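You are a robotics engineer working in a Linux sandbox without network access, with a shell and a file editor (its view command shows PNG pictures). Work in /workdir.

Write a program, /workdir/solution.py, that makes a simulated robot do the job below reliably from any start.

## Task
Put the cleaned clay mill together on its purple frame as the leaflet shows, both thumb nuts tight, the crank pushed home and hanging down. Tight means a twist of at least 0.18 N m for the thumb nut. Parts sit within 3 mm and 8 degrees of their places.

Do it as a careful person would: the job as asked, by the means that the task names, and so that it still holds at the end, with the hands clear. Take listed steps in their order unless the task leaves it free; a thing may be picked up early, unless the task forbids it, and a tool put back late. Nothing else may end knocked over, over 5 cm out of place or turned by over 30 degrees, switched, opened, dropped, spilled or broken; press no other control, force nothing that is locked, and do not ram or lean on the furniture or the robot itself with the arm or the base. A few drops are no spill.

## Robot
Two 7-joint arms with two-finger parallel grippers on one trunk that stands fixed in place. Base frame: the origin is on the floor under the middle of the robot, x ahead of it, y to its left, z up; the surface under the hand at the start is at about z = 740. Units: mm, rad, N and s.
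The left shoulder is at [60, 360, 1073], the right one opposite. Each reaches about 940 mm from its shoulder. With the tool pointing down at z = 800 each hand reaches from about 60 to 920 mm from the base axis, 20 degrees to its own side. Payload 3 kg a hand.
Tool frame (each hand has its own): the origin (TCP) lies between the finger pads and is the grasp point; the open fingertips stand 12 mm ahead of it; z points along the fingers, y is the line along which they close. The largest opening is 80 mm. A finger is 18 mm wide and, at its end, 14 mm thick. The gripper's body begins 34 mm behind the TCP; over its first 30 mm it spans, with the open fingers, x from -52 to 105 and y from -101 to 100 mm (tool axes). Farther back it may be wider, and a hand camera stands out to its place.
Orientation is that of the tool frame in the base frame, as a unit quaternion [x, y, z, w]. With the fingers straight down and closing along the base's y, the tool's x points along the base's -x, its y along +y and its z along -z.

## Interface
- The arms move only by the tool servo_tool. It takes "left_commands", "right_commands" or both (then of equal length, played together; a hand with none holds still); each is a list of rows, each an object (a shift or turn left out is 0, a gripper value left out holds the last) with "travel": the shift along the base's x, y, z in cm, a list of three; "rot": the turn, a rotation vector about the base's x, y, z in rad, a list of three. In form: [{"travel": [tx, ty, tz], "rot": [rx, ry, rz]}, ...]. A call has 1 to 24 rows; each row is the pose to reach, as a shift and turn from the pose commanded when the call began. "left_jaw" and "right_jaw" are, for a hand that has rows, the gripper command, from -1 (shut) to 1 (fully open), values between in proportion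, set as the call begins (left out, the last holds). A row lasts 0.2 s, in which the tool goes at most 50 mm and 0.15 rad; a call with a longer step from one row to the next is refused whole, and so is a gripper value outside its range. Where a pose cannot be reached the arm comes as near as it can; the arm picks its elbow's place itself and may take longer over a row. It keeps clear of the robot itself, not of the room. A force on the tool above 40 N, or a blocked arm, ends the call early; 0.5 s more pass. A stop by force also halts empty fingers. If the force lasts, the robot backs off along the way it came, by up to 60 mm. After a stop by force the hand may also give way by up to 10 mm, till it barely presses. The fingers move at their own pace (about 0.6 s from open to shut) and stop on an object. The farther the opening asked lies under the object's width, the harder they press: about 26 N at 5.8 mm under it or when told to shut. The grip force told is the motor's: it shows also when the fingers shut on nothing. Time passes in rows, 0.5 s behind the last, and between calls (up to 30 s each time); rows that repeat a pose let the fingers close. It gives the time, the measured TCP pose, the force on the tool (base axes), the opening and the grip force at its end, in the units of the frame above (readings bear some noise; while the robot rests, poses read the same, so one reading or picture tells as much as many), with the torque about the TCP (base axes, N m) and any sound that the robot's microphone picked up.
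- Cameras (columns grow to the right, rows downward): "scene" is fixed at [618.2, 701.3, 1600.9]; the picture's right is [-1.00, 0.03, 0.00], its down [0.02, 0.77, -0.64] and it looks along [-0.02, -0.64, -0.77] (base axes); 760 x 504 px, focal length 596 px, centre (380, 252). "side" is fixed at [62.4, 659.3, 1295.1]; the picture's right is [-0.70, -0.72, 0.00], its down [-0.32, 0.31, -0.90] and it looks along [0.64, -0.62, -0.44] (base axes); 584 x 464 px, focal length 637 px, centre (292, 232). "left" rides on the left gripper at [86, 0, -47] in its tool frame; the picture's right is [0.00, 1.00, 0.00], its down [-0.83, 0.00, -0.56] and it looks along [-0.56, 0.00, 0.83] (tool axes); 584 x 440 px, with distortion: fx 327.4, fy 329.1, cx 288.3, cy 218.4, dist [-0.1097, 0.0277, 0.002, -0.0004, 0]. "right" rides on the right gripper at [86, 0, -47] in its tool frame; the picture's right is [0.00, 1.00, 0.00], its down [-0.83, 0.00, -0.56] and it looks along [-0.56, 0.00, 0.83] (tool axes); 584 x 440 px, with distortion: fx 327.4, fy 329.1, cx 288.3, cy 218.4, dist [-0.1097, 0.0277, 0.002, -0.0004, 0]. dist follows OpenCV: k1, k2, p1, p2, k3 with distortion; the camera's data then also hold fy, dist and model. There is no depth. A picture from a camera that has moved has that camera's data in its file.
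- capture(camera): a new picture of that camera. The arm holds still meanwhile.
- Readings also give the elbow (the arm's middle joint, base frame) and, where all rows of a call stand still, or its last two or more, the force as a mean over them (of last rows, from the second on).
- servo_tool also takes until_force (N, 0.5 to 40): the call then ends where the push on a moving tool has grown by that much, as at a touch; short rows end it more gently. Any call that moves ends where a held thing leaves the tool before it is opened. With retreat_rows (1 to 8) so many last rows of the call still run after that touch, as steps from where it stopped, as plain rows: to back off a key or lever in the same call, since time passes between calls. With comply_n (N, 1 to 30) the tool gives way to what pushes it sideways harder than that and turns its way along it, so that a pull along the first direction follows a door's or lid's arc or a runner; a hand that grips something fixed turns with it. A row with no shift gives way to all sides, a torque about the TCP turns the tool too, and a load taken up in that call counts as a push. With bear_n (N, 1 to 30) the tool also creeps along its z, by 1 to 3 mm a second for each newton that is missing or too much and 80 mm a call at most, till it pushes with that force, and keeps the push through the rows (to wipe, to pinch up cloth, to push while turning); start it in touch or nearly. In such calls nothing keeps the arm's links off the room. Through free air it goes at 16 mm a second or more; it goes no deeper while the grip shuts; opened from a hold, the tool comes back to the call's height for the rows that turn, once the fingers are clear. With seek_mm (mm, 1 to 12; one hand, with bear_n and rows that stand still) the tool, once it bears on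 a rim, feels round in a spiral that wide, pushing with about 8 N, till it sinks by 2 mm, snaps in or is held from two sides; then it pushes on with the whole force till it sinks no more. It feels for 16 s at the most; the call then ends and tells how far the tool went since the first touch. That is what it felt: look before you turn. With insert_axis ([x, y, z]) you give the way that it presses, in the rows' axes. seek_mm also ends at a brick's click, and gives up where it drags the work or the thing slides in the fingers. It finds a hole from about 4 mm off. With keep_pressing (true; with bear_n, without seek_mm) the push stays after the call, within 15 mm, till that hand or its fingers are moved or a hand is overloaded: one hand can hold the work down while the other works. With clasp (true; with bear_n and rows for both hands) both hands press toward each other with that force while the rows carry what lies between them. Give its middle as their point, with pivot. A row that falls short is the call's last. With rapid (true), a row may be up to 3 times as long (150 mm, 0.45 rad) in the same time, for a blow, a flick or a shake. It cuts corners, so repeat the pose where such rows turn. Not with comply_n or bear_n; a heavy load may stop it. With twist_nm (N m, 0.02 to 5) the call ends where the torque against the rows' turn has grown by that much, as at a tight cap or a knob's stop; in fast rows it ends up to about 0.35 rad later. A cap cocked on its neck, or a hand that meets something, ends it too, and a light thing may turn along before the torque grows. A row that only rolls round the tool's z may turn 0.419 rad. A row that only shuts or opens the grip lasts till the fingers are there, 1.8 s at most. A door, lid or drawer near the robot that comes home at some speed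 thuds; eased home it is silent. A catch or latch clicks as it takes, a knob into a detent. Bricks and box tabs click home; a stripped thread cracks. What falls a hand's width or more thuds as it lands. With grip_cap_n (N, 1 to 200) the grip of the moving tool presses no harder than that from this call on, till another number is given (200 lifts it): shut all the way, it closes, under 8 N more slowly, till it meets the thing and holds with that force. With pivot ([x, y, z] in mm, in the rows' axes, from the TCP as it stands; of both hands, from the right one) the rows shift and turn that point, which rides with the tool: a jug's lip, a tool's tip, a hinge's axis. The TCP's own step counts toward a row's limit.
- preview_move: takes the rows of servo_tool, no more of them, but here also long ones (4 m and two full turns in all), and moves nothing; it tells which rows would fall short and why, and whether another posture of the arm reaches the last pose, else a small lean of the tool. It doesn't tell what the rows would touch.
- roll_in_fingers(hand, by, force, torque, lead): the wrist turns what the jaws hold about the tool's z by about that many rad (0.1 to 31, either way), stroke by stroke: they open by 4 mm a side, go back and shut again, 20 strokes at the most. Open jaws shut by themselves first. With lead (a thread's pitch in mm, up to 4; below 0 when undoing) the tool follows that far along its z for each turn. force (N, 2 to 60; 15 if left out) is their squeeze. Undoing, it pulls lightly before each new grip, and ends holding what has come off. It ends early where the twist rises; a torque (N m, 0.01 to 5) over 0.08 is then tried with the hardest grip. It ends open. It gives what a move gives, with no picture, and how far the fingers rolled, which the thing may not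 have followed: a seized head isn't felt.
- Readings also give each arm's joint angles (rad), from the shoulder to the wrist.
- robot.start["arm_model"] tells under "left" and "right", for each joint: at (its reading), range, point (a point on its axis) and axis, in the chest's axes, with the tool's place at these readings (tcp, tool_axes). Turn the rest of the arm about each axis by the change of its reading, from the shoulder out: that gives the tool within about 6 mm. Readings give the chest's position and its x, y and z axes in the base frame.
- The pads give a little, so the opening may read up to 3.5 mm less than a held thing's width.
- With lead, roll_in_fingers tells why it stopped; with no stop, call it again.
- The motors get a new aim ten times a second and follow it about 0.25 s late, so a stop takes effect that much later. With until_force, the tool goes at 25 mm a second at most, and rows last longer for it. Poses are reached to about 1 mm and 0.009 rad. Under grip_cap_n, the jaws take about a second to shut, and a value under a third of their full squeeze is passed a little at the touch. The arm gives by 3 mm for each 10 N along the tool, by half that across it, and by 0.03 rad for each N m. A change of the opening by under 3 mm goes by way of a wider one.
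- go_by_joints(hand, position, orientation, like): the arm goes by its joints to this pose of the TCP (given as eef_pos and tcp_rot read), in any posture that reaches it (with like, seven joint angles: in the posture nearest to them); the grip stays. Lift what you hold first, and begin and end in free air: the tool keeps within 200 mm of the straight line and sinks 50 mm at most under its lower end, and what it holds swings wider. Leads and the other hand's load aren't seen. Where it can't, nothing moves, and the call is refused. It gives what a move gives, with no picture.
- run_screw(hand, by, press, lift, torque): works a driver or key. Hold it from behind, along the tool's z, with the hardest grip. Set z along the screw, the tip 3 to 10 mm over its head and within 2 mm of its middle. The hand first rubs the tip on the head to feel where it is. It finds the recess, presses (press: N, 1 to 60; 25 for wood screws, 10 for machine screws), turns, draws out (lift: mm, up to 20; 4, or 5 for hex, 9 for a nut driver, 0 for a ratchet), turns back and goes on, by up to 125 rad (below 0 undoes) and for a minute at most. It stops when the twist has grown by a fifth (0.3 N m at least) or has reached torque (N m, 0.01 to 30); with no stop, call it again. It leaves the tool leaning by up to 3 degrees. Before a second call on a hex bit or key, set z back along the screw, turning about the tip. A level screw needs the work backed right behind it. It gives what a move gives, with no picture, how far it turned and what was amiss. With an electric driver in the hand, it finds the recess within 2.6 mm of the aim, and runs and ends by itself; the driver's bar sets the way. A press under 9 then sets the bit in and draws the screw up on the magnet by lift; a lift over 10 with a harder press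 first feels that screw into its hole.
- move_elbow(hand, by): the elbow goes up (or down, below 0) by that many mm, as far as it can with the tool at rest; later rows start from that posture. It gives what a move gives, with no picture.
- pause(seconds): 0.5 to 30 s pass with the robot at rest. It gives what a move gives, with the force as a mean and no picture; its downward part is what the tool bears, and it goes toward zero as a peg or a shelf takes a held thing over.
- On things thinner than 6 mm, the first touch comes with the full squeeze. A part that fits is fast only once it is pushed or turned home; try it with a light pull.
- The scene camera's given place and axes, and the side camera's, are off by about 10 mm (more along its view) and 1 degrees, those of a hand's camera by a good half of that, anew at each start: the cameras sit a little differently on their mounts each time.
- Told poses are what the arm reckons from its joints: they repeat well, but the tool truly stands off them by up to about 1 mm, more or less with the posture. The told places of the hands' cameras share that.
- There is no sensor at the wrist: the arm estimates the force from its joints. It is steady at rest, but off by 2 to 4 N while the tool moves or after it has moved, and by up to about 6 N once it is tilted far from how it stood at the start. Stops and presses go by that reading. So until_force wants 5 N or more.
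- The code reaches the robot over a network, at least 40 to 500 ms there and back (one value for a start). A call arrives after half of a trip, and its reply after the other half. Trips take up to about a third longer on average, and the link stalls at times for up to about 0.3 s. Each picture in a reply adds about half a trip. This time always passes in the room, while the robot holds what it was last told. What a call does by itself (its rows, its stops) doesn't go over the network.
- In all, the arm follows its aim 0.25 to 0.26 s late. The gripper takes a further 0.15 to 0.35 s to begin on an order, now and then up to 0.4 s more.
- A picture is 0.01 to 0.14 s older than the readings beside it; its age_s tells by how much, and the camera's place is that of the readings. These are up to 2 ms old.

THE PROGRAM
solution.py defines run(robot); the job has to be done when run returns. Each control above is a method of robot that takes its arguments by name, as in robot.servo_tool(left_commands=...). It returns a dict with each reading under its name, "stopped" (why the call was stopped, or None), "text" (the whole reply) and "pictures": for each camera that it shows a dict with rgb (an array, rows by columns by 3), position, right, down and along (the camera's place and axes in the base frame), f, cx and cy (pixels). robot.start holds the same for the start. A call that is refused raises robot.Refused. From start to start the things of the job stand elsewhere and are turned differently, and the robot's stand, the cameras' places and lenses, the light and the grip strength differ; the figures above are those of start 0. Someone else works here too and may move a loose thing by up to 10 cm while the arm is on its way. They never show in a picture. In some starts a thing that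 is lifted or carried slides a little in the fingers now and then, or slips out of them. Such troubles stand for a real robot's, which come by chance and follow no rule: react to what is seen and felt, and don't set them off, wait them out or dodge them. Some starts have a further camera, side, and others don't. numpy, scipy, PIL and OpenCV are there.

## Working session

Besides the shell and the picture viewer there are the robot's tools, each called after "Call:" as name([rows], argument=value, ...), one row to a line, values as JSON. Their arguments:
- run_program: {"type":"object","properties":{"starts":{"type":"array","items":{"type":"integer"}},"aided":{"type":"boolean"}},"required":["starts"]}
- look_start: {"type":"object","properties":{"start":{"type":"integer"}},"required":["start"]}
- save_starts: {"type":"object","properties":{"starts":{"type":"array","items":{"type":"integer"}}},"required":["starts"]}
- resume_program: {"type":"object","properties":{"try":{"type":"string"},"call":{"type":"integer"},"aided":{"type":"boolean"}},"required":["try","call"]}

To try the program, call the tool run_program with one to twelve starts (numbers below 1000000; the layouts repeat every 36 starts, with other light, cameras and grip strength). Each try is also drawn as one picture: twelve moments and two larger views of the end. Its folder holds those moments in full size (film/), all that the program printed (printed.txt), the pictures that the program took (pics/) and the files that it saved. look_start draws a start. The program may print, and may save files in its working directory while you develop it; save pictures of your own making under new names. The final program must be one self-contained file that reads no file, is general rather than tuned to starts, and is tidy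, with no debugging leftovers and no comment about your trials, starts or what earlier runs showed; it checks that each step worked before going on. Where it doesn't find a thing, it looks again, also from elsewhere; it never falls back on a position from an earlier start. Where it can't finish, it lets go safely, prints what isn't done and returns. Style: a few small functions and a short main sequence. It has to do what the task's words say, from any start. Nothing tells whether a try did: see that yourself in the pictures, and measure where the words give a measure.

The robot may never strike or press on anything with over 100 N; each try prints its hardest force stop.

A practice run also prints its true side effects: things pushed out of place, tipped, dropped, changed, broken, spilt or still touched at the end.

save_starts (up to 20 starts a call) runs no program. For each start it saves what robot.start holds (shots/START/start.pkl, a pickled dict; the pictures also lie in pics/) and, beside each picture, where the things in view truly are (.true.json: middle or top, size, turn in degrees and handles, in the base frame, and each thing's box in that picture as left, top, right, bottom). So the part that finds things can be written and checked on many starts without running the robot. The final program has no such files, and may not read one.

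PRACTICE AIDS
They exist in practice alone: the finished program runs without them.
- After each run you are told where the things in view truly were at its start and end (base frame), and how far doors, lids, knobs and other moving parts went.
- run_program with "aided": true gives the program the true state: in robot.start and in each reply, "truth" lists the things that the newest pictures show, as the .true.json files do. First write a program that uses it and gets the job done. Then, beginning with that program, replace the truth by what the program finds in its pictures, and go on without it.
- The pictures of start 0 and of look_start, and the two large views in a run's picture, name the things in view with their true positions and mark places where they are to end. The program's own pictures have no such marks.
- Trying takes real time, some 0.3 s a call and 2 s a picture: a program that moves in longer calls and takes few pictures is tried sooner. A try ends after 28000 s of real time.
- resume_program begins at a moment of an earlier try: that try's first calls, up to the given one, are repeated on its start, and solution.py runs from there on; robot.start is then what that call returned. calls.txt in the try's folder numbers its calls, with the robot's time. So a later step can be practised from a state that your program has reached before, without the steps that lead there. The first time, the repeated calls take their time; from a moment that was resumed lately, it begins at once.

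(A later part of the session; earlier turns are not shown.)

View /workdir/tmp/a.png

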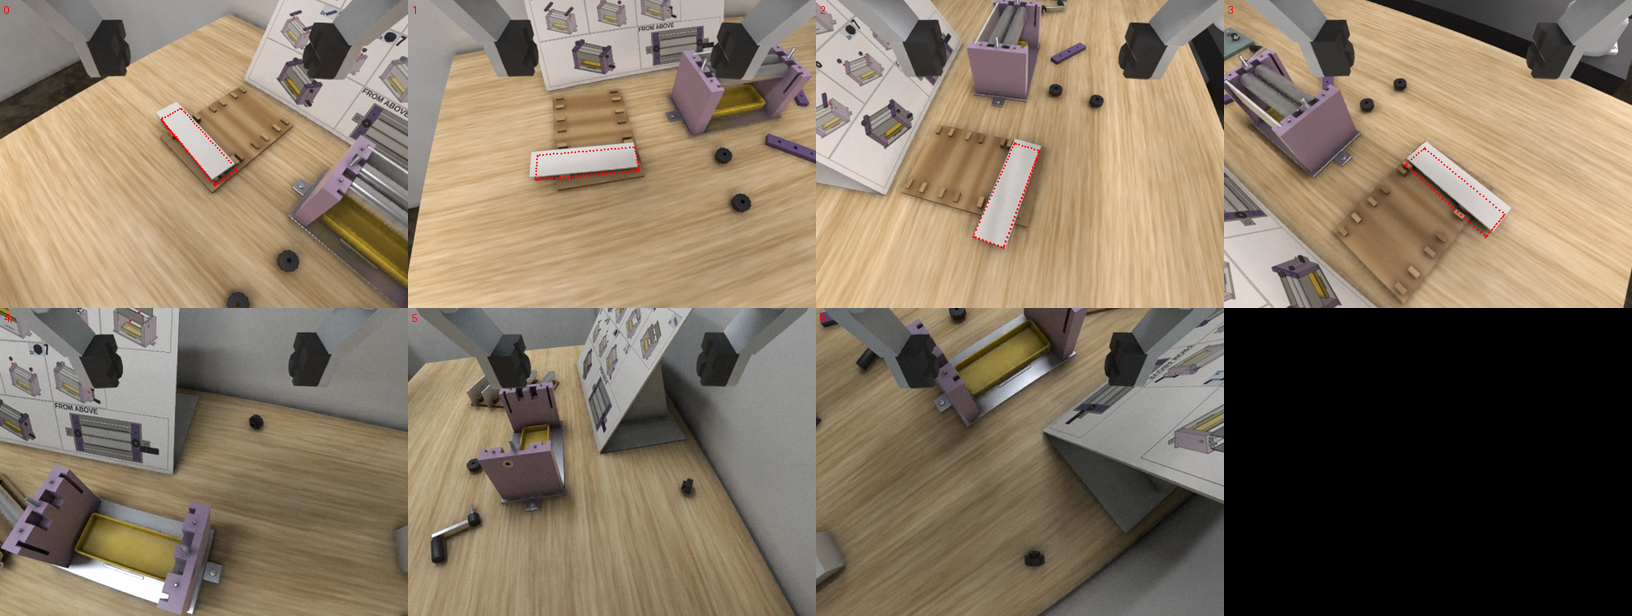

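```bash
cd /workdir && wc -l src/*.py && cat src/a_geometry.py src/b_things.py
```

```text
  197 src/a_geometry.py
   53 src/b_things.py
  283 src/c_vision.py
  217 src/d_arm.py
  247 src/e_workplace.py
  155 src/f_grips.py
  161 src/g_handling.py
  202 src/h_steps.py
   80 src/y_debug.py
   36 src/z_drop.py
   21 src/z_survey_test.py
   28 src/z_try.py
   52 src/z_try012.py
 1732 total
import itertools
from collections import namedtuple
from contextlib import suppress
from functools import cached_property

import cv2
import numpy as np
from scipy.ndimage import binary_erosion
from scipy.spatial import cKDTree
from scipy.spatial.transform import Rotation

X, Y, Z = np.eye(3)


# ---------------------------------------------------------------- poses (4 x 4, mm)

def shift(x=0.0, y=0.0, z=0.0):
    pose = np.eye(4)
    pose[:3, 3] = x, y, z
    return pose


def turn(axis, degrees):
    return twist([0, 0, 0, *(np.radians(degrees) * np.asarray(axis))])


def twist(six):
    """The pose given by a shift and a rotation vector."""
    pose = shift(*six[:3])
    pose[:3, :3] = cv2.Rodrigues(np.array(six[3:], float))[0]
    return pose


def inverse(pose):
    back = np.eye(4)
    back[:3, :3] = pose[:3, :3].T
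    back[:3, 3] = -pose[:3, 3] @ pose[:3, :3]
    return back


def apply(pose, points):
    return np.asarray(points, float) @ pose[:3, :3].T + pose[:3, 3]


def unit(vector):
    return vector / (np.linalg.norm(vector, axis=-1, keepdims=True) + 1e-12)


def ramp(value, low, high):
    return np.clip((value - low) / (high - low), 0, 1)


def gap(start, end):
    """The shift and the rotation vector, in base axes, that lead from one pose to another."""
    return end[:3, 3] - start[:3, 3], Rotation.from_matrix(end[:3, :3] @ start[:3, :3].T).as_rotvec()


def between(start, end, share):
    travel, rot = gap(start, end)
    return twist([*(start[:3, 3] + share * travel), *(share * rot)]) @ shift(*-start[:3, 3]) @ start


def pivoted(pose, change, axes):
    """A pose after a change that is given in other axes."""
    return axes @ change @ inverse(axes) @ pose


# ---------------------------------------------------------------- shapes

def box(x, y, z):
    """A box from three ranges; a single number stands for plus and minus that much."""
    return np.array([sorted(r) if np.ndim(r) else (-r, r) for r in (x, y, z)], float).T


def circle(centre, axis, radius, count):
    """Points on a circle, and their tangents."""
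    u = unit(np.cross(axis, X if abs(axis[0]) < 0.9 else Y))
    angles = np.linspace(0, 2 * np.pi, count, endpoint=False)[:, None]
    spokes = np.cos(angles) * u + np.sin(angles) * np.cross(axis, u)
    return centre + radius * spokes, np.cross(axis, spokes)


def along(start, end, pitch, least=1):
    count = max(least, int(np.linalg.norm(np.subtract(end, start)) / pitch))
    return start + np.subtract(end, start) * (np.arange(count)[:, None] + 0.5) / count


def distance_to_boxes(points, boxes):
    """Signed distance from points to the nearest of some boxes."""
    points, nearest = np.moveaxis(points, -1, 0).copy(), np.inf
    for low, high in boxes:
        x, y, z = (np.maximum(a - p, p - b) for p, a, b in zip(points, low, high))
        outside = np.sqrt(sum(np.maximum(beyond, 0) ** 2 for beyond in (x, y, z)))
        nearest = np.minimum(nearest, outside + np.minimum(np.maximum(np.maximum(x, y), z), 0))
    return nearest


def lowest(boxes, pose):
    return (np.asarray(boxes) * pose[2, :3]).min(1).sum(1).min() + pose[2, 3]


def distance_to_line(points, start, end):
    way = end - start
    return np.linalg.norm(points - start - np.outer(np.clip((points - start) @ way / (way @ way), 0, 1), way), axis=1)


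class Shape:
    """A rigid thing made of boxes and rods (start, end, radius), with rings (centre, normal, radius) on its faces.

    sharp picks the box edges that show in pictures; with a colour, only the outline of that colour counts.
    """

    def __init__(self, boxes=(), rods=(), rings=(), pitch=3.0, least=1, sharp=None, colour=None):
        self.boxes = np.reshape(boxes, (-1, 2, 3))
        self.rods = [(np.array(a, float), np.array(b, float), r) for a, b, r in rods]
        self.rings = [(np.array(c, float), np.array(n, float), r) for c, n, r in rings]
        self.pitch, self.colour = pitch, colour
        points, tangents = self._box_edges(least)
        keep = sharp(points, tangents) if sharp else slice(None)
        self.edges = points[keep], tangents[keep]
        self.solids = [np.array(list(itertools.product(*b.T))) for b in self.boxes]
        self.solids += [np.vstack([circle(c, unit(b - a), r, 16)[0] for c in (a, b)]) for a, b, r in self.rods]
        self.bounds = np.array([(solid.min(0), solid.max(0)) for solid in self.solids])
        self.hulls = [np.vstack([solid] + [along(p, q, 12) for p, q in self._struts(solid)]) for solid in self.solids]

    @staticmethod
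    def _struts(solid):
        if len(solid) > 8:
            return zip(*np.split(solid, 2))
        return [(p, q) for p, q in itertools.combinations(solid, 2) if (p != q).sum() == 1]

    def _box_edges(self, least):
        points, tangents = [np.zeros((0, 3))], [np.zeros((0, 3))]
        for corners, axis, i, j in itertools.product(self.boxes, range(3), (0, 1), (0, 1)):
            t, u, v = np.roll(np.eye(3), -axis, axis=0)
            foot = corners[i] * u + corners[j] * v
            line = along(foot + corners[0] * t, foot + corners[1] * t, self.pitch, least)
            around = line[:, None, None] + 0.1 * np.array([u + v, u - v, v - u, -u - v])[:, None]
            filled = ((around > self.boxes[:, 0]) & (around < self.boxes[:, 1])).all(3).any(2).sum(1)
            points.append(line[filled == 1])
            tangents.append(np.tile(t, (len(points[-1]), 1)))
        return np.vstack(points), np.vstack(tangents)

    @cached_property
    def skin(self):
        """Points all over the surface."""
        points = []
        for low, high in self.boxes:
            pitch = max(6, (high - low).max() / 25)
            grid = np.array(list(itertools.product(*(np.linspace(a, b, int((b - a) / pitch) + 2)
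                                                     for a, b in zip(low, high)))))
            points.append(grid[((grid == low) | (grid == high)).any(1)])
        for start, end, radius in self.rods:
            points += [circle(centre, unit(end - start), radius, int(4 + 2 * radius))[0]
                       for centre in (start, *along(start, end, 8), end)]
        return np.vstack(points)

    def apart(self, one, other):
        """How far the shape's corners are from each other, at the most, in two poses."""
        corners = np.vstack(self.solids)
        return np.linalg.norm(apply(one, corners) - apply(other, corners), axis=1).max()

    def hides(self, points, eye, grow=-0.3):
        """Which of the points this shape, grown by so much, covers from the eye."""
        rays = eye - points + 1e-9
        low = (self.boxes[:, 0] - grow - points[:, None]) / rays[:, None]
        high = (self.boxes[:, 1] + grow - points[:, None]) / rays[:, None]
        enter, leave = np.minimum(low, high).max(2), np.maximum(low, high).min(2)
        hidden = (np.maximum(enter, 0) < np.minimum(leave, 1)).any(1)
        for start, end, radius in self.rods:
            axis, length = unit(end - start), np.linalg.norm(end - start)
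            height, climb = (points - start) @ axis, rays @ axis
            off, drift = points - start - np.outer(height, axis), rays - np.outer(climb, axis)
            a, b = (drift ** 2).sum(1), (off * drift).sum(1)
            root = np.sqrt(np.maximum(b * b - a * ((off ** 2).sum(1) - (radius + grow) ** 2), 0))
            caps = np.array([-grow - height, length + grow - height]) / climb
            enter = np.maximum((-b - root) / a, caps.min(0))
            leave = np.minimum((-b + root) / a, caps.max(0))
            hidden |= np.maximum(enter, 0) < np.minimum(leave, 1)
        return hidden

    def outline(self, eye):
        """Points and tangents of the edges that show from the eye."""
        pieces = [self.edges]
        for start, end, radius in self.rods:
            axis = unit(end - start)
            pieces += [circle(cap, axis, radius, max(12, int(6.3 * radius / self.pitch))) for cap in (start, end)]
            out = eye - start - axis * ((eye - start) @ axis)
            near = radius / np.linalg.norm(out)
            for side in (-1, 1) if near < 1 else ():
                rim = radius * (near * unit(out) + side * np.sqrt(1 - near ** 2) * np.cross(axis, unit(out)))
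                line = along(start + rim, end + rim, self.pitch)
                pieces.append((line, np.tile(axis, (len(line), 1))))
        pieces += [circle(c, n, r, 12) for c, n, r in self.rings if unit(eye - c) @ n > 0.3]
        points, tangents = (np.vstack(p) for p in zip(*pieces))
        seen = ~self.hides(points, eye)
        return points[seen], tangents[seen]


# ---------------------------------------------------------------- the mill
# Its axes: x across the rollers, y along them and away from the crank, z up from the table.

TABLE = 740.0
CHEEK_TOP = 105.6
AXLE = 90.4
STUD_Y, STUD_TOP = 87.7, 124.5


def cheek_boxes(side):
    """One cheek with its two roller pockets and two scraper slots."""
    inner, outer = 76.75 * side, 98.8 * side
    boxes = [box(6.7, (inner, outer), (6, CHEEK_TOP))]
    for s in (-1, 1):
        boxes += [box((a * s, b * s), (inner, outer), (6, CHEEK_TOP)) for a, b in ((20.3, 39.6), (44.1, 51.85))]
        for a, b, back, floor in ((6.7, 20.3, 90.6, 84), (39.6, 44.1, 84.65, 60)):
            boxes.append(box((a * s, b * s), (back * side, outer), (6, CHEEK_TOP)))
            boxes.append(box((a * s, b * s), (inner, back * side), (6, floor)))
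    return boxes


def unchamfered(points, tangents):
    return (points[:, 2] > 7) & ~((points[:, 2] > CHEEK_TOP - 6) & (abs(points[:, 0]) < 50) & (tangents[:, 0] == 0))


BASE = box(54, 104, (0, 6))
FRAME = Shape(cheek_boxes(-1) + cheek_boxes(1) + [BASE], sharp=unchamfered)
CHEEKS = Shape([box(51.85, (76.75 * s, 98.8 * s), (6, CHEEK_TOP)) for s in (-1, 1)])
PLATE = Shape([BASE, box(11, 125, (0, 7))])
FRAME_BULK = Shape([*CHEEKS.boxes, *PLATE.boxes],
                   [((0, STUD_Y * s, CHEEK_TOP), (0, STUD_Y * s, STUD_TOP), 3) for s in (-1, 1)])
LEAFLET = Shape([box((0, 300), 210, (-2, 0))], pitch=8)
LEAFLET_LEAN = shift(z=3.5) @ turn(Y, -60)
LEAFLET_BULK = Shape([box((0, 300), 210, (-40, 0)), box((60, 150), 210, (-160, 0))], pitch=40)

REST = Shape([box(106, 70, (0, 6)), box(106, (45, 66), (0, 18)), box(106, (-66, -45), (0, 18))], pitch=40)

TRAY = Shape([box(28.3, 71.9, (6.5, 8.6)), box(27.2, 70.8, (-8.6, 6.5))], colour="yellow",
             sharp=lambda points, _: (abs(points[:, 0]) < 24) | (abs(points[:, 1]) < 67))
TRAY.skin = TRAY.skin[distance_to_boxes(TRAY.skin, [box(26, 69, (-7, 9))]) > 0]
ROLLER = Shape(rods=[((0, -75, 0), (0, 75, 0), 12.35), ((0, -90, 0), (0, 90, 0), 6.3)], pitch=2)
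SCRAPER = Shape([box(1.9, 83.8, 22.5)], pitch=6, least=8)
COVER = Shape([box(51.8, 10.85, 4.85)], pitch=2,
              rings=[((x, 0, 5 * s), s * Z, r) for s in (-1, 1) for x, r in ((-30, 2.8), (0, 3.7), (30, 2.8))])
NUT = Shape(rods=[((0, 0, -3), (0, 0, 7.8), 13.4), ((0, 0, -7.8), (0, 0, -2), 8)],
            rings=[((0, 0, 8 * s), s * Z, 3.2) for s in (-1, 1)], pitch=2)
CRANK = Shape([box(5.8, (-12.8, -6.2), (-64.5, 0))], pitch=2,
              rods=[((0, 0, 0), (0, 23, 0), 2.6), ((0, -15.7, 0), (0, 0, 0), 8.9), ((0, -52, -60), (0, -17, -60), 8.5)])
LOOKALIKES = {colour: {FRAME: of_frame, **{shape: [shape] for shape in (LEAFLET_BULK, *whole)}}
              for colour, of_frame, whole in (("yellow", [], []), ("purple", [CHEEKS], [COVER]), ("black", [], [NUT, CRANK]),
                                              ("grey", [PLATE], [ROLLER, SCRAPER, NUT, CRANK]))}
```

```bash
cd /workdir && cat src/c_vision.py
```

```text
# ---------------------------------------------------------------- pictures

CAMERA_IN_TOOL = shift(85.8, 0, -47.4) @ turn(Y, -34.19) @ turn(Z, 90)
LUMA_CHROMA = np.float32([[0.299, 0.587, 0.114], [-0.25, -0.5, 0.75], [0.75, -0.63, -0.12]])
WOOD = np.array([0.14, -0.27, 4.8])
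CELL = 2.0
TABLE_GRID = np.dstack(np.meshgrid(np.arange(300, 1100, CELL), np.arange(-660, 560, CELL), indexing="ij"))
WITHIN_REACH = (np.linalg.norm(abs(TABLE_GRID) - (60, 360), axis=2) < 930) & (TABLE_GRID[..., 1] < 500)


def fingers(opening):
    spans = ((0, 14.5, (-4.5, 12)), (3, 22, (-14, -4.5)), (8, 27, (-34, -14)))
    return [box(9, (s * (opening / 2 + a), s * (opening / 2 + b)), z) for s in (-1, 1) for a, b, z in spans]


class View:
    """One picture of a hand camera, placed by the arm's calibration as it stands."""

    def __init__(self, arm, picture):
        self.arm, self.rgb, self.fingers = arm, np.asarray(picture["rgb"]), Shape(fingers(arm.opening), pitch=30)
        self.told = shift(*picture["position"])
        axes = np.transpose([picture["right"], picture["down"], picture["along"]])
        self.told[:3, :3] = Rotation.from_matrix(axes).as_matrix()
        self.focal = np.array([picture["f"], picture.get("fy", picture["f"])])
        self.centre = np.array([picture["cx"], picture["cy"]])
        self.lens = [float(k) for k in picture.get("dist", np.zeros(5))]
        self.correction = np.eye(4)

    @property
    def pose(self):
        return self.correction @ shift(*self.arm.bias) @ self.told @ self.arm.mount

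    @property
    def tool(self):
        return self.correction @ shift(*self.arm.bias) @ self.told @ inverse(CAMERA_IN_TOOL)

    def pixels(self, points):
        """Pixels of points that are given in the camera's axes."""
        x, y, depth = np.moveaxis(points, -1, 0)
        depth = np.maximum(depth, np.hypot(x, y) / 2 + 1e-3)
        x, y = x / depth, y / depth
        k1, k2, p1, p2, k3 = self.lens
        r = x * x + y * y
        gain = 1 + r * (k1 + r * (k2 + r * k3))
        bent = [x * gain + 2 * p1 * x * y + p2 * (r + 2 * x * x), y * gain + 2 * p2 * x * y + p1 * (r + 2 * y * y)]
        return np.stack(bent, -1) * self.focal + self.centre

    def project(self, points):
        return self.pixels(np.float32(apply(inverse(self.pose), points)))

    @cached_property
    def tone(self):
        return cv2.GaussianBlur(self.rgb.astype(np.float32), (0, 0), 0.6) @ LUMA_CHROMA.T

    @cached_property
    def colours(self):
        """How much (0 to 255) each pixel looks like each material, with the table's wood as the white balance."""
        logs = np.log(cv2.GaussianBlur(self.rgb.astype(np.float32), (0, 0), 0.9) + 8)
        tints = np.dstack([logs[..., 0] - logs[..., 1], logs[..., 2] - logs[..., 1], logs.mean(2)])
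        some, wood = tints[::4, ::4].reshape(-1, 3), WOOD
        for spread in (0.14, 0.08):
            like = some[(abs(some[:, :2] - wood[:2]) < spread).all(1)]
            wood = np.median(like, axis=0) if len(like) > 0.1 * len(some) else wood
        red, blue, light = np.moveaxis(tints - np.float32(wood), 2, 0)
        purple = ramp(blue + 1.7 * red, 0.12, 0.28) * ramp(blue, 0.18, 0.3)
        green = ramp(-red, 0.22, 0.28)
        grey = ramp(blue - red, 0.1, 0.24) * (1 - purple) * (1 - green)
        ridge = ramp(cv2.morphologyEx(light, cv2.MORPH_TOPHAT, np.ones((15, 15))), 0.08, 0.25)
        shares = {"purple": purple, "yellow": ramp(-blue, 0.2, 0.4), "grey": grey, "bright line": ridge * grey ** 0.5,
                  "black": grey * ramp(-light, 0.3, 0.55), "not wood": ramp(abs(blue - red), 0.14, 0.26)}
        return {colour: np.uint8(share * 255) for colour, share in shares.items()}

    def shows(self, colour):
        return self.colours[colour] / np.float32(255)

    def silhouette(self, shape, in_camera, grow=0):
        mask = np.zeros(self.rgb.shape[:2], np.uint8)
        for hull in shape.hulls:
            points = apply(in_camera, hull)
            pixels = self.pixels(points[points[:, 2] > 5])
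            if len(pixels) > 2:
                cv2.fillConvexPoly(mask, cv2.convexHull(np.int32(pixels * 8)), 1, shift=3)
        return cv2.dilate(mask, np.ones((2 * grow + 1,) * 2, np.uint8))

    def open_sight(self, screens=(), colour=None):
        """1 where neither the fingers show nor any of the screens (shape, pose), or any that might pass for the colour."""
        own = self.silhouette(self.fingers, inverse(CAMERA_IN_TOOL @ self.arm.mount),
                              3 if self.arm.frame is not None else 25)
        for shape, pose in screens:
            for piece in [shape] if colour is None else LOOKALIKES[colour].get(shape, ()):
                own |= self.silhouette(piece, inverse(self.pose) @ pose, 2)
        return np.pad(1 - np.float32(own[3:-3, 3:-3]), 3)

    def sees(self, points, screens):
        return (sample(self.open_sight(), self.project(points)) > 0.99) & ~covered(points, self.pose[:3, 3], screens)

    def find_edges(self, pixels, normals, reach, colour=None):
        """Offset along each normal to the likeliest edge (or to where the colour ends), and a trust in it."""
        steps = np.arange(-max(reach, 5) - 1.5, max(reach, 5) + 1.6, 0.5)
        across = pixels[:, None] + steps[:, None] * normals[:, None]
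        image = self.shows(colour) if colour else self.tone
        profile = np.mean([sample(image, across + s * normals[:, None, ::-1] * (1, -1), cv2.INTER_CUBIC,
                                  cv2.BORDER_REPLICATE) for s in (-1.5, 0, 1.5)], axis=0)
        slope = profile[:, :-2] - profile[:, 2:]
        slope = 30 * np.maximum(slope, 0) if colour else np.linalg.norm(slope, axis=2)
        before, here, after, steps = slope[:, :-2], slope[:, 1:-1], slope[:, 2:], steps[2:-2]
        peaks = here * ((here > before) & (here >= after))
        best = np.arange(len(pixels)), (peaks * np.exp(-0.7 * (steps / reach) ** 2) * (abs(steps) <= reach)).argmax(1)
        nudge = 0.25 * (after - before)[best] / np.maximum((2 * here - before - after)[best], 1e-3)
        return steps[best[1]] + np.clip(nudge, -0.25, 0.25), ramp(peaks[best] - np.quantile(here, 0.3, axis=1), 1.5, 7.5)


def sample(image, pixels, blend=cv2.INTER_LINEAR, border=cv2.BORDER_CONSTANT):
    if pixels.ndim == 2:
        return sample(image, pixels[None], blend, border)[0] if len(pixels) else np.zeros(0)
    return cv2.remap(image, np.float32(pixels), None, blend, borderMode=border)


# ---------------------------------------------------------------- fitting shapes to pictures

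def covered(points, eye, screens, grow=-0.3):
    """Which of the points one of the screens (shape, pose) hides from the eye."""
    hidden = np.zeros(len(points), bool)
    for shape, pose in screens:
        hidden |= shape.hides(apply(inverse(pose), points), apply(inverse(pose), eye), grow)
    return hidden


def match_edges(view, shape, in_camera, reach, colour, screens):
    """Pairs the shape's edge points with lines in the picture: points, normals, their offsets, trust."""
    points, tangents = shape.outline(inverse(in_camera)[:3, 3])
    pixels = view.pixels(apply(in_camera, points))
    normals = unit(view.pixels(apply(in_camera, points + 0.1 * tangents)) - pixels)[:, ::-1] * (1, -1)
    keep = view.sees(apply(view.pose @ in_camera, points), screens)
    if colour:
        body = np.float32(view.silhouette(shape, in_camera))
        outward = np.round(sample(body, pixels - 2.5 * normals) - sample(body, pixels + 2.5 * normals))
        normals, keep = normals * outward[:, None], keep & (outward != 0)
    points, pixels, normals = points[keep], pixels[keep], normals[keep]
    offsets, trust = view.find_edges(pixels, normals, reach, colour) if keep.any() else np.zeros((2, 0))
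    return points, normals, (pixels * normals).sum(1) + offsets, trust


def fit(views, in_camera, spread, stages, screens=()):
    """Finds the numbers x for which in_camera(x, view) lays a shape on the pictures' edges.

    spread is how far from zero each may be expected; a stage is (shape, reach in pixels, colour or None).
    Returns x and the share of the edges that the pictures bear out.
    """
    spread = np.asarray(spread, float)
    x = np.zeros(len(spread))

    def misfit(x):
        return np.concatenate([(view.pixels(apply(in_camera(x * spread, view), points)) * normals).sum(1) - offsets
                               for view, (points, normals, offsets, _) in zip(views, matches)])

    for shape, reach, colour in stages:
        matches = [match_edges(view, shape, in_camera(x * spread, view), reach, colour or shape.colour, screens)
                   for view in views]
        trust = np.concatenate([match[3] for match in matches])
        if len(trust) < 12:
            return x * spread, 0.0
        start, errors = x, misfit(x)
        slopes = np.transpose([(misfit(x + 1e-3 * step) - errors) / 1e-3 for step in np.eye(len(x))])
        for width in np.geomspace(reach / 1.5, reach / 5, 6):
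            weighted = slopes.T * trust / (width ** 2 + (errors + slopes @ (x - start)) ** 2) / 4
            x = start - np.linalg.solve(weighted @ slopes + np.eye(len(x)), weighted @ errors + start)
    return x * spread, np.mean(ramp(-abs(misfit(x)), -1.6, -0.8) * trust ** 0.5)


def refine(views, shape, pose, spread, stages, screens=(), about=None):
    """Fits a shape's pose. spread is three lengths and three angles in degrees, in the axes of about."""
    about = shift(*pose[:3, 3]) if about is None else about
    eyes, rest = {view: inverse(view.pose) @ about for view in views}, inverse(about) @ pose
    x, support = fit(views, lambda x, view: eyes[view] @ twist(x) @ rest, [*spread[:3], *np.radians(spread[3:])],
                     [(shape, *stage) for stage in stages], screens)
    return about @ twist(x) @ rest, support


def filled(views, shape, pose, colour, screens, unseen=0.0):
    """How much of the shape has the colour, as far as the views can tell; unseen is the answer where they cannot."""
    points, shown = apply(pose, shape.skin), []
    for view in views:
        pixels = view.project(points[view.sees(points, screens)])
        telling = sample(view.open_sight(screens, colour), pixels) > 0.99
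        shown.extend(sample(cv2.dilate(view.shows(colour), np.ones((5, 5))), pixels[telling]))
    return np.mean(shown + [unseen] * (12 - len(shown)))


def table_layer(height):
    return np.dstack([TABLE_GRID, np.full(TABLE_GRID.shape[:2], TABLE + height)])


def table_maps(view, colour, heights, screens):
    """Seen from above: where the colour shows at all these heights, and how well each place is seen."""
    layers = [table_layer(height) for height in heights]
    pixels = [view.project(layer) for layer in layers]
    sight = view.open_sight(screens)
    rays = view.pose[:3, 3] - layers[0]
    detail = rays[..., 2] / np.linalg.norm(rays, axis=2) ** 3 * 500 ** 2
    return (np.min([sample(view.shows(colour), p) for p in pixels], axis=0),
            np.min([sample(sight, p) for p in pixels], axis=0) * np.float32(ramp(detail, 0.1, 2)))


def footprint(shape, pose, half):
    """The shape seen from above, on a square of table cells round the origin."""
    mask = np.zeros((2 * half + 1,) * 2, np.uint8)
    for solid in shape.solids:
        corners = apply(pose, solid)[:, 1::-1] / CELL + half
        cv2.fillConvexPoly(mask, cv2.convexHull(np.int32(corners * 8)), 1, shift=3)
    return mask


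def search(views, shape, lie, colour, heights, yaws, screens=(), count=1):
    """The likeliest poses, with their scores, of a shape that lies on the table in the given way."""
    maps = [table_maps(view, colour, heights, screens) for view in views]
    shown = sum(m * seen for m, seen in maps) / (sum(seen for _, seen in maps) + 0.02)
    half = int((np.linalg.norm(apply(lie, np.vstack(shape.solids))[:, :2], axis=1).max() + 18) / CELL)
    best, turned = np.full(shown.shape, -1.0), np.zeros(shown.shape)
    for yaw in yaws:
        body = footprint(shape, turn(Z, yaw) @ lie, half)
        ring = abs(cv2.distanceTransform(1 - body, cv2.DIST_L2, 3) * CELL - 12) <= 4
        score = cv2.filter2D(shown, -1, body / body.sum() - ring / ring.sum(), borderType=cv2.BORDER_CONSTANT)
        turned[score > best] = yaw
        best = np.maximum(best, score) * WITHIN_REACH
    found = []
    for _ in range(count):
        cell = np.unravel_index(best.argmax(), best.shape)
        found.append((shift(*TABLE_GRID[cell], TABLE) @ turn(Z, turned[cell]) @ lie, best[cell]))
        near = apply(inverse(found[-1][0]), table_layer(lie[2, 3]))
        best[distance_to_boxes(near, shape.bounds) < 16] = -1
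    return found


def rummage(views, shape, colour, near, screens):
    """The likeliest poses of a shape that lies anyhow, anywhere round a point: those that the colour fills in all views."""
    random, images = np.random.default_rng(0), []
    for view in views:
        patches = cv2.morphologyEx(view.shows(colour), cv2.MORPH_TOPHAT, np.ones((91, 91))) * view.open_sight(screens, colour)
        images.append(cv2.GaussianBlur(np.maximum(patches - 0.4, -0.4 * view.open_sight(screens)), (0, 0), 1.5))

    def evidence(points):
        shown = np.array([sample(image, view.project(points)) for view, image in zip(views, images)])
        agreed = np.maximum(shown, 0).mean(0) ** 2 / 0.6 + np.minimum(shown, 0).mean(0)
        return np.where(points[..., 2] > TABLE - 1, agreed, -0.4)

    def score(sixes):
        turned = Rotation.from_rotvec(sixes[:, 3:]).as_matrix() @ skin.T
        return evidence(turned.swapaxes(1, 2) + sixes[:, None, :3]).mean(1)

    skin = random.permutation(shape.skin)[:80]
    spots = random.uniform((-260, -260, 0), (260, 260, 150), (800, 500, 3)) + (*near[:2], TABLE)
    spots = spots.reshape(-1, 3)[np.argsort(-evidence(spots), axis=None)[np.int32(random.random(12000) ** 2 * 500)]]
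    turns = Rotation.random(len(spots), random_state=0)
    sixes = np.c_[spots - turns.apply(random.choice(skin, len(spots)) * 0.7), turns.as_rotvec()]
    for count, step in ((800, 8), (400, 4), (150, 2), (60, 0.7)):
        sixes = sixes[np.argsort(-score(sixes))[:count]]
        scores = score(sixes)
        for _ in range(40):
            tried = sixes + random.normal(0, step, sixes.shape) * (1, 1, 1, 0.03, 0.03, 0.03) * random.random(sixes.shape)
            better = np.maximum(score(tried), scores)
            sixes, scores = np.where((better > scores)[:, None], tried, sixes), better
    return [twist(six) for six in sixes[np.argsort(-scores)[:48:4]]]


def clutter(views, screens):
    """Points on whatever else stands on the table: where no view sees through to the wood."""
    floor, layers = table_layer(0), np.array([table_layer(height)[::4, ::4].copy() for height in range(0, 170, 12)])
    seen, open_floor, open_air = 0, False, False
    for view in views:
        sight, pixels = view.open_sight(screens), view.project(floor)
        wood = (1 - cv2.dilate(view.shows("not wood"), np.ones((3, 3)))) * sight
        seen += sample(sight, pixels)
        open_floor |= sample(wood, pixels) > 0.5
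        open_air |= np.array([sample(wood, view.project(layer)) for layer in layers]) > 0.5
    solid = ~open_floor & (seen > 0.99)
    for shape, pose in screens:
        solid[solid] = distance_to_boxes(apply(inverse(pose), floor[solid]), shape.bounds) > 12
    solid = cv2.morphologyEx(np.uint8(solid), cv2.MORPH_OPEN, np.ones((7, 7)))[::4, ::4] > 0
    standing = np.logical_and.accumulate(solid & ~open_air)
    return layers[standing & ~binary_erosion(standing, border_value=1)] + 8 * Z
```

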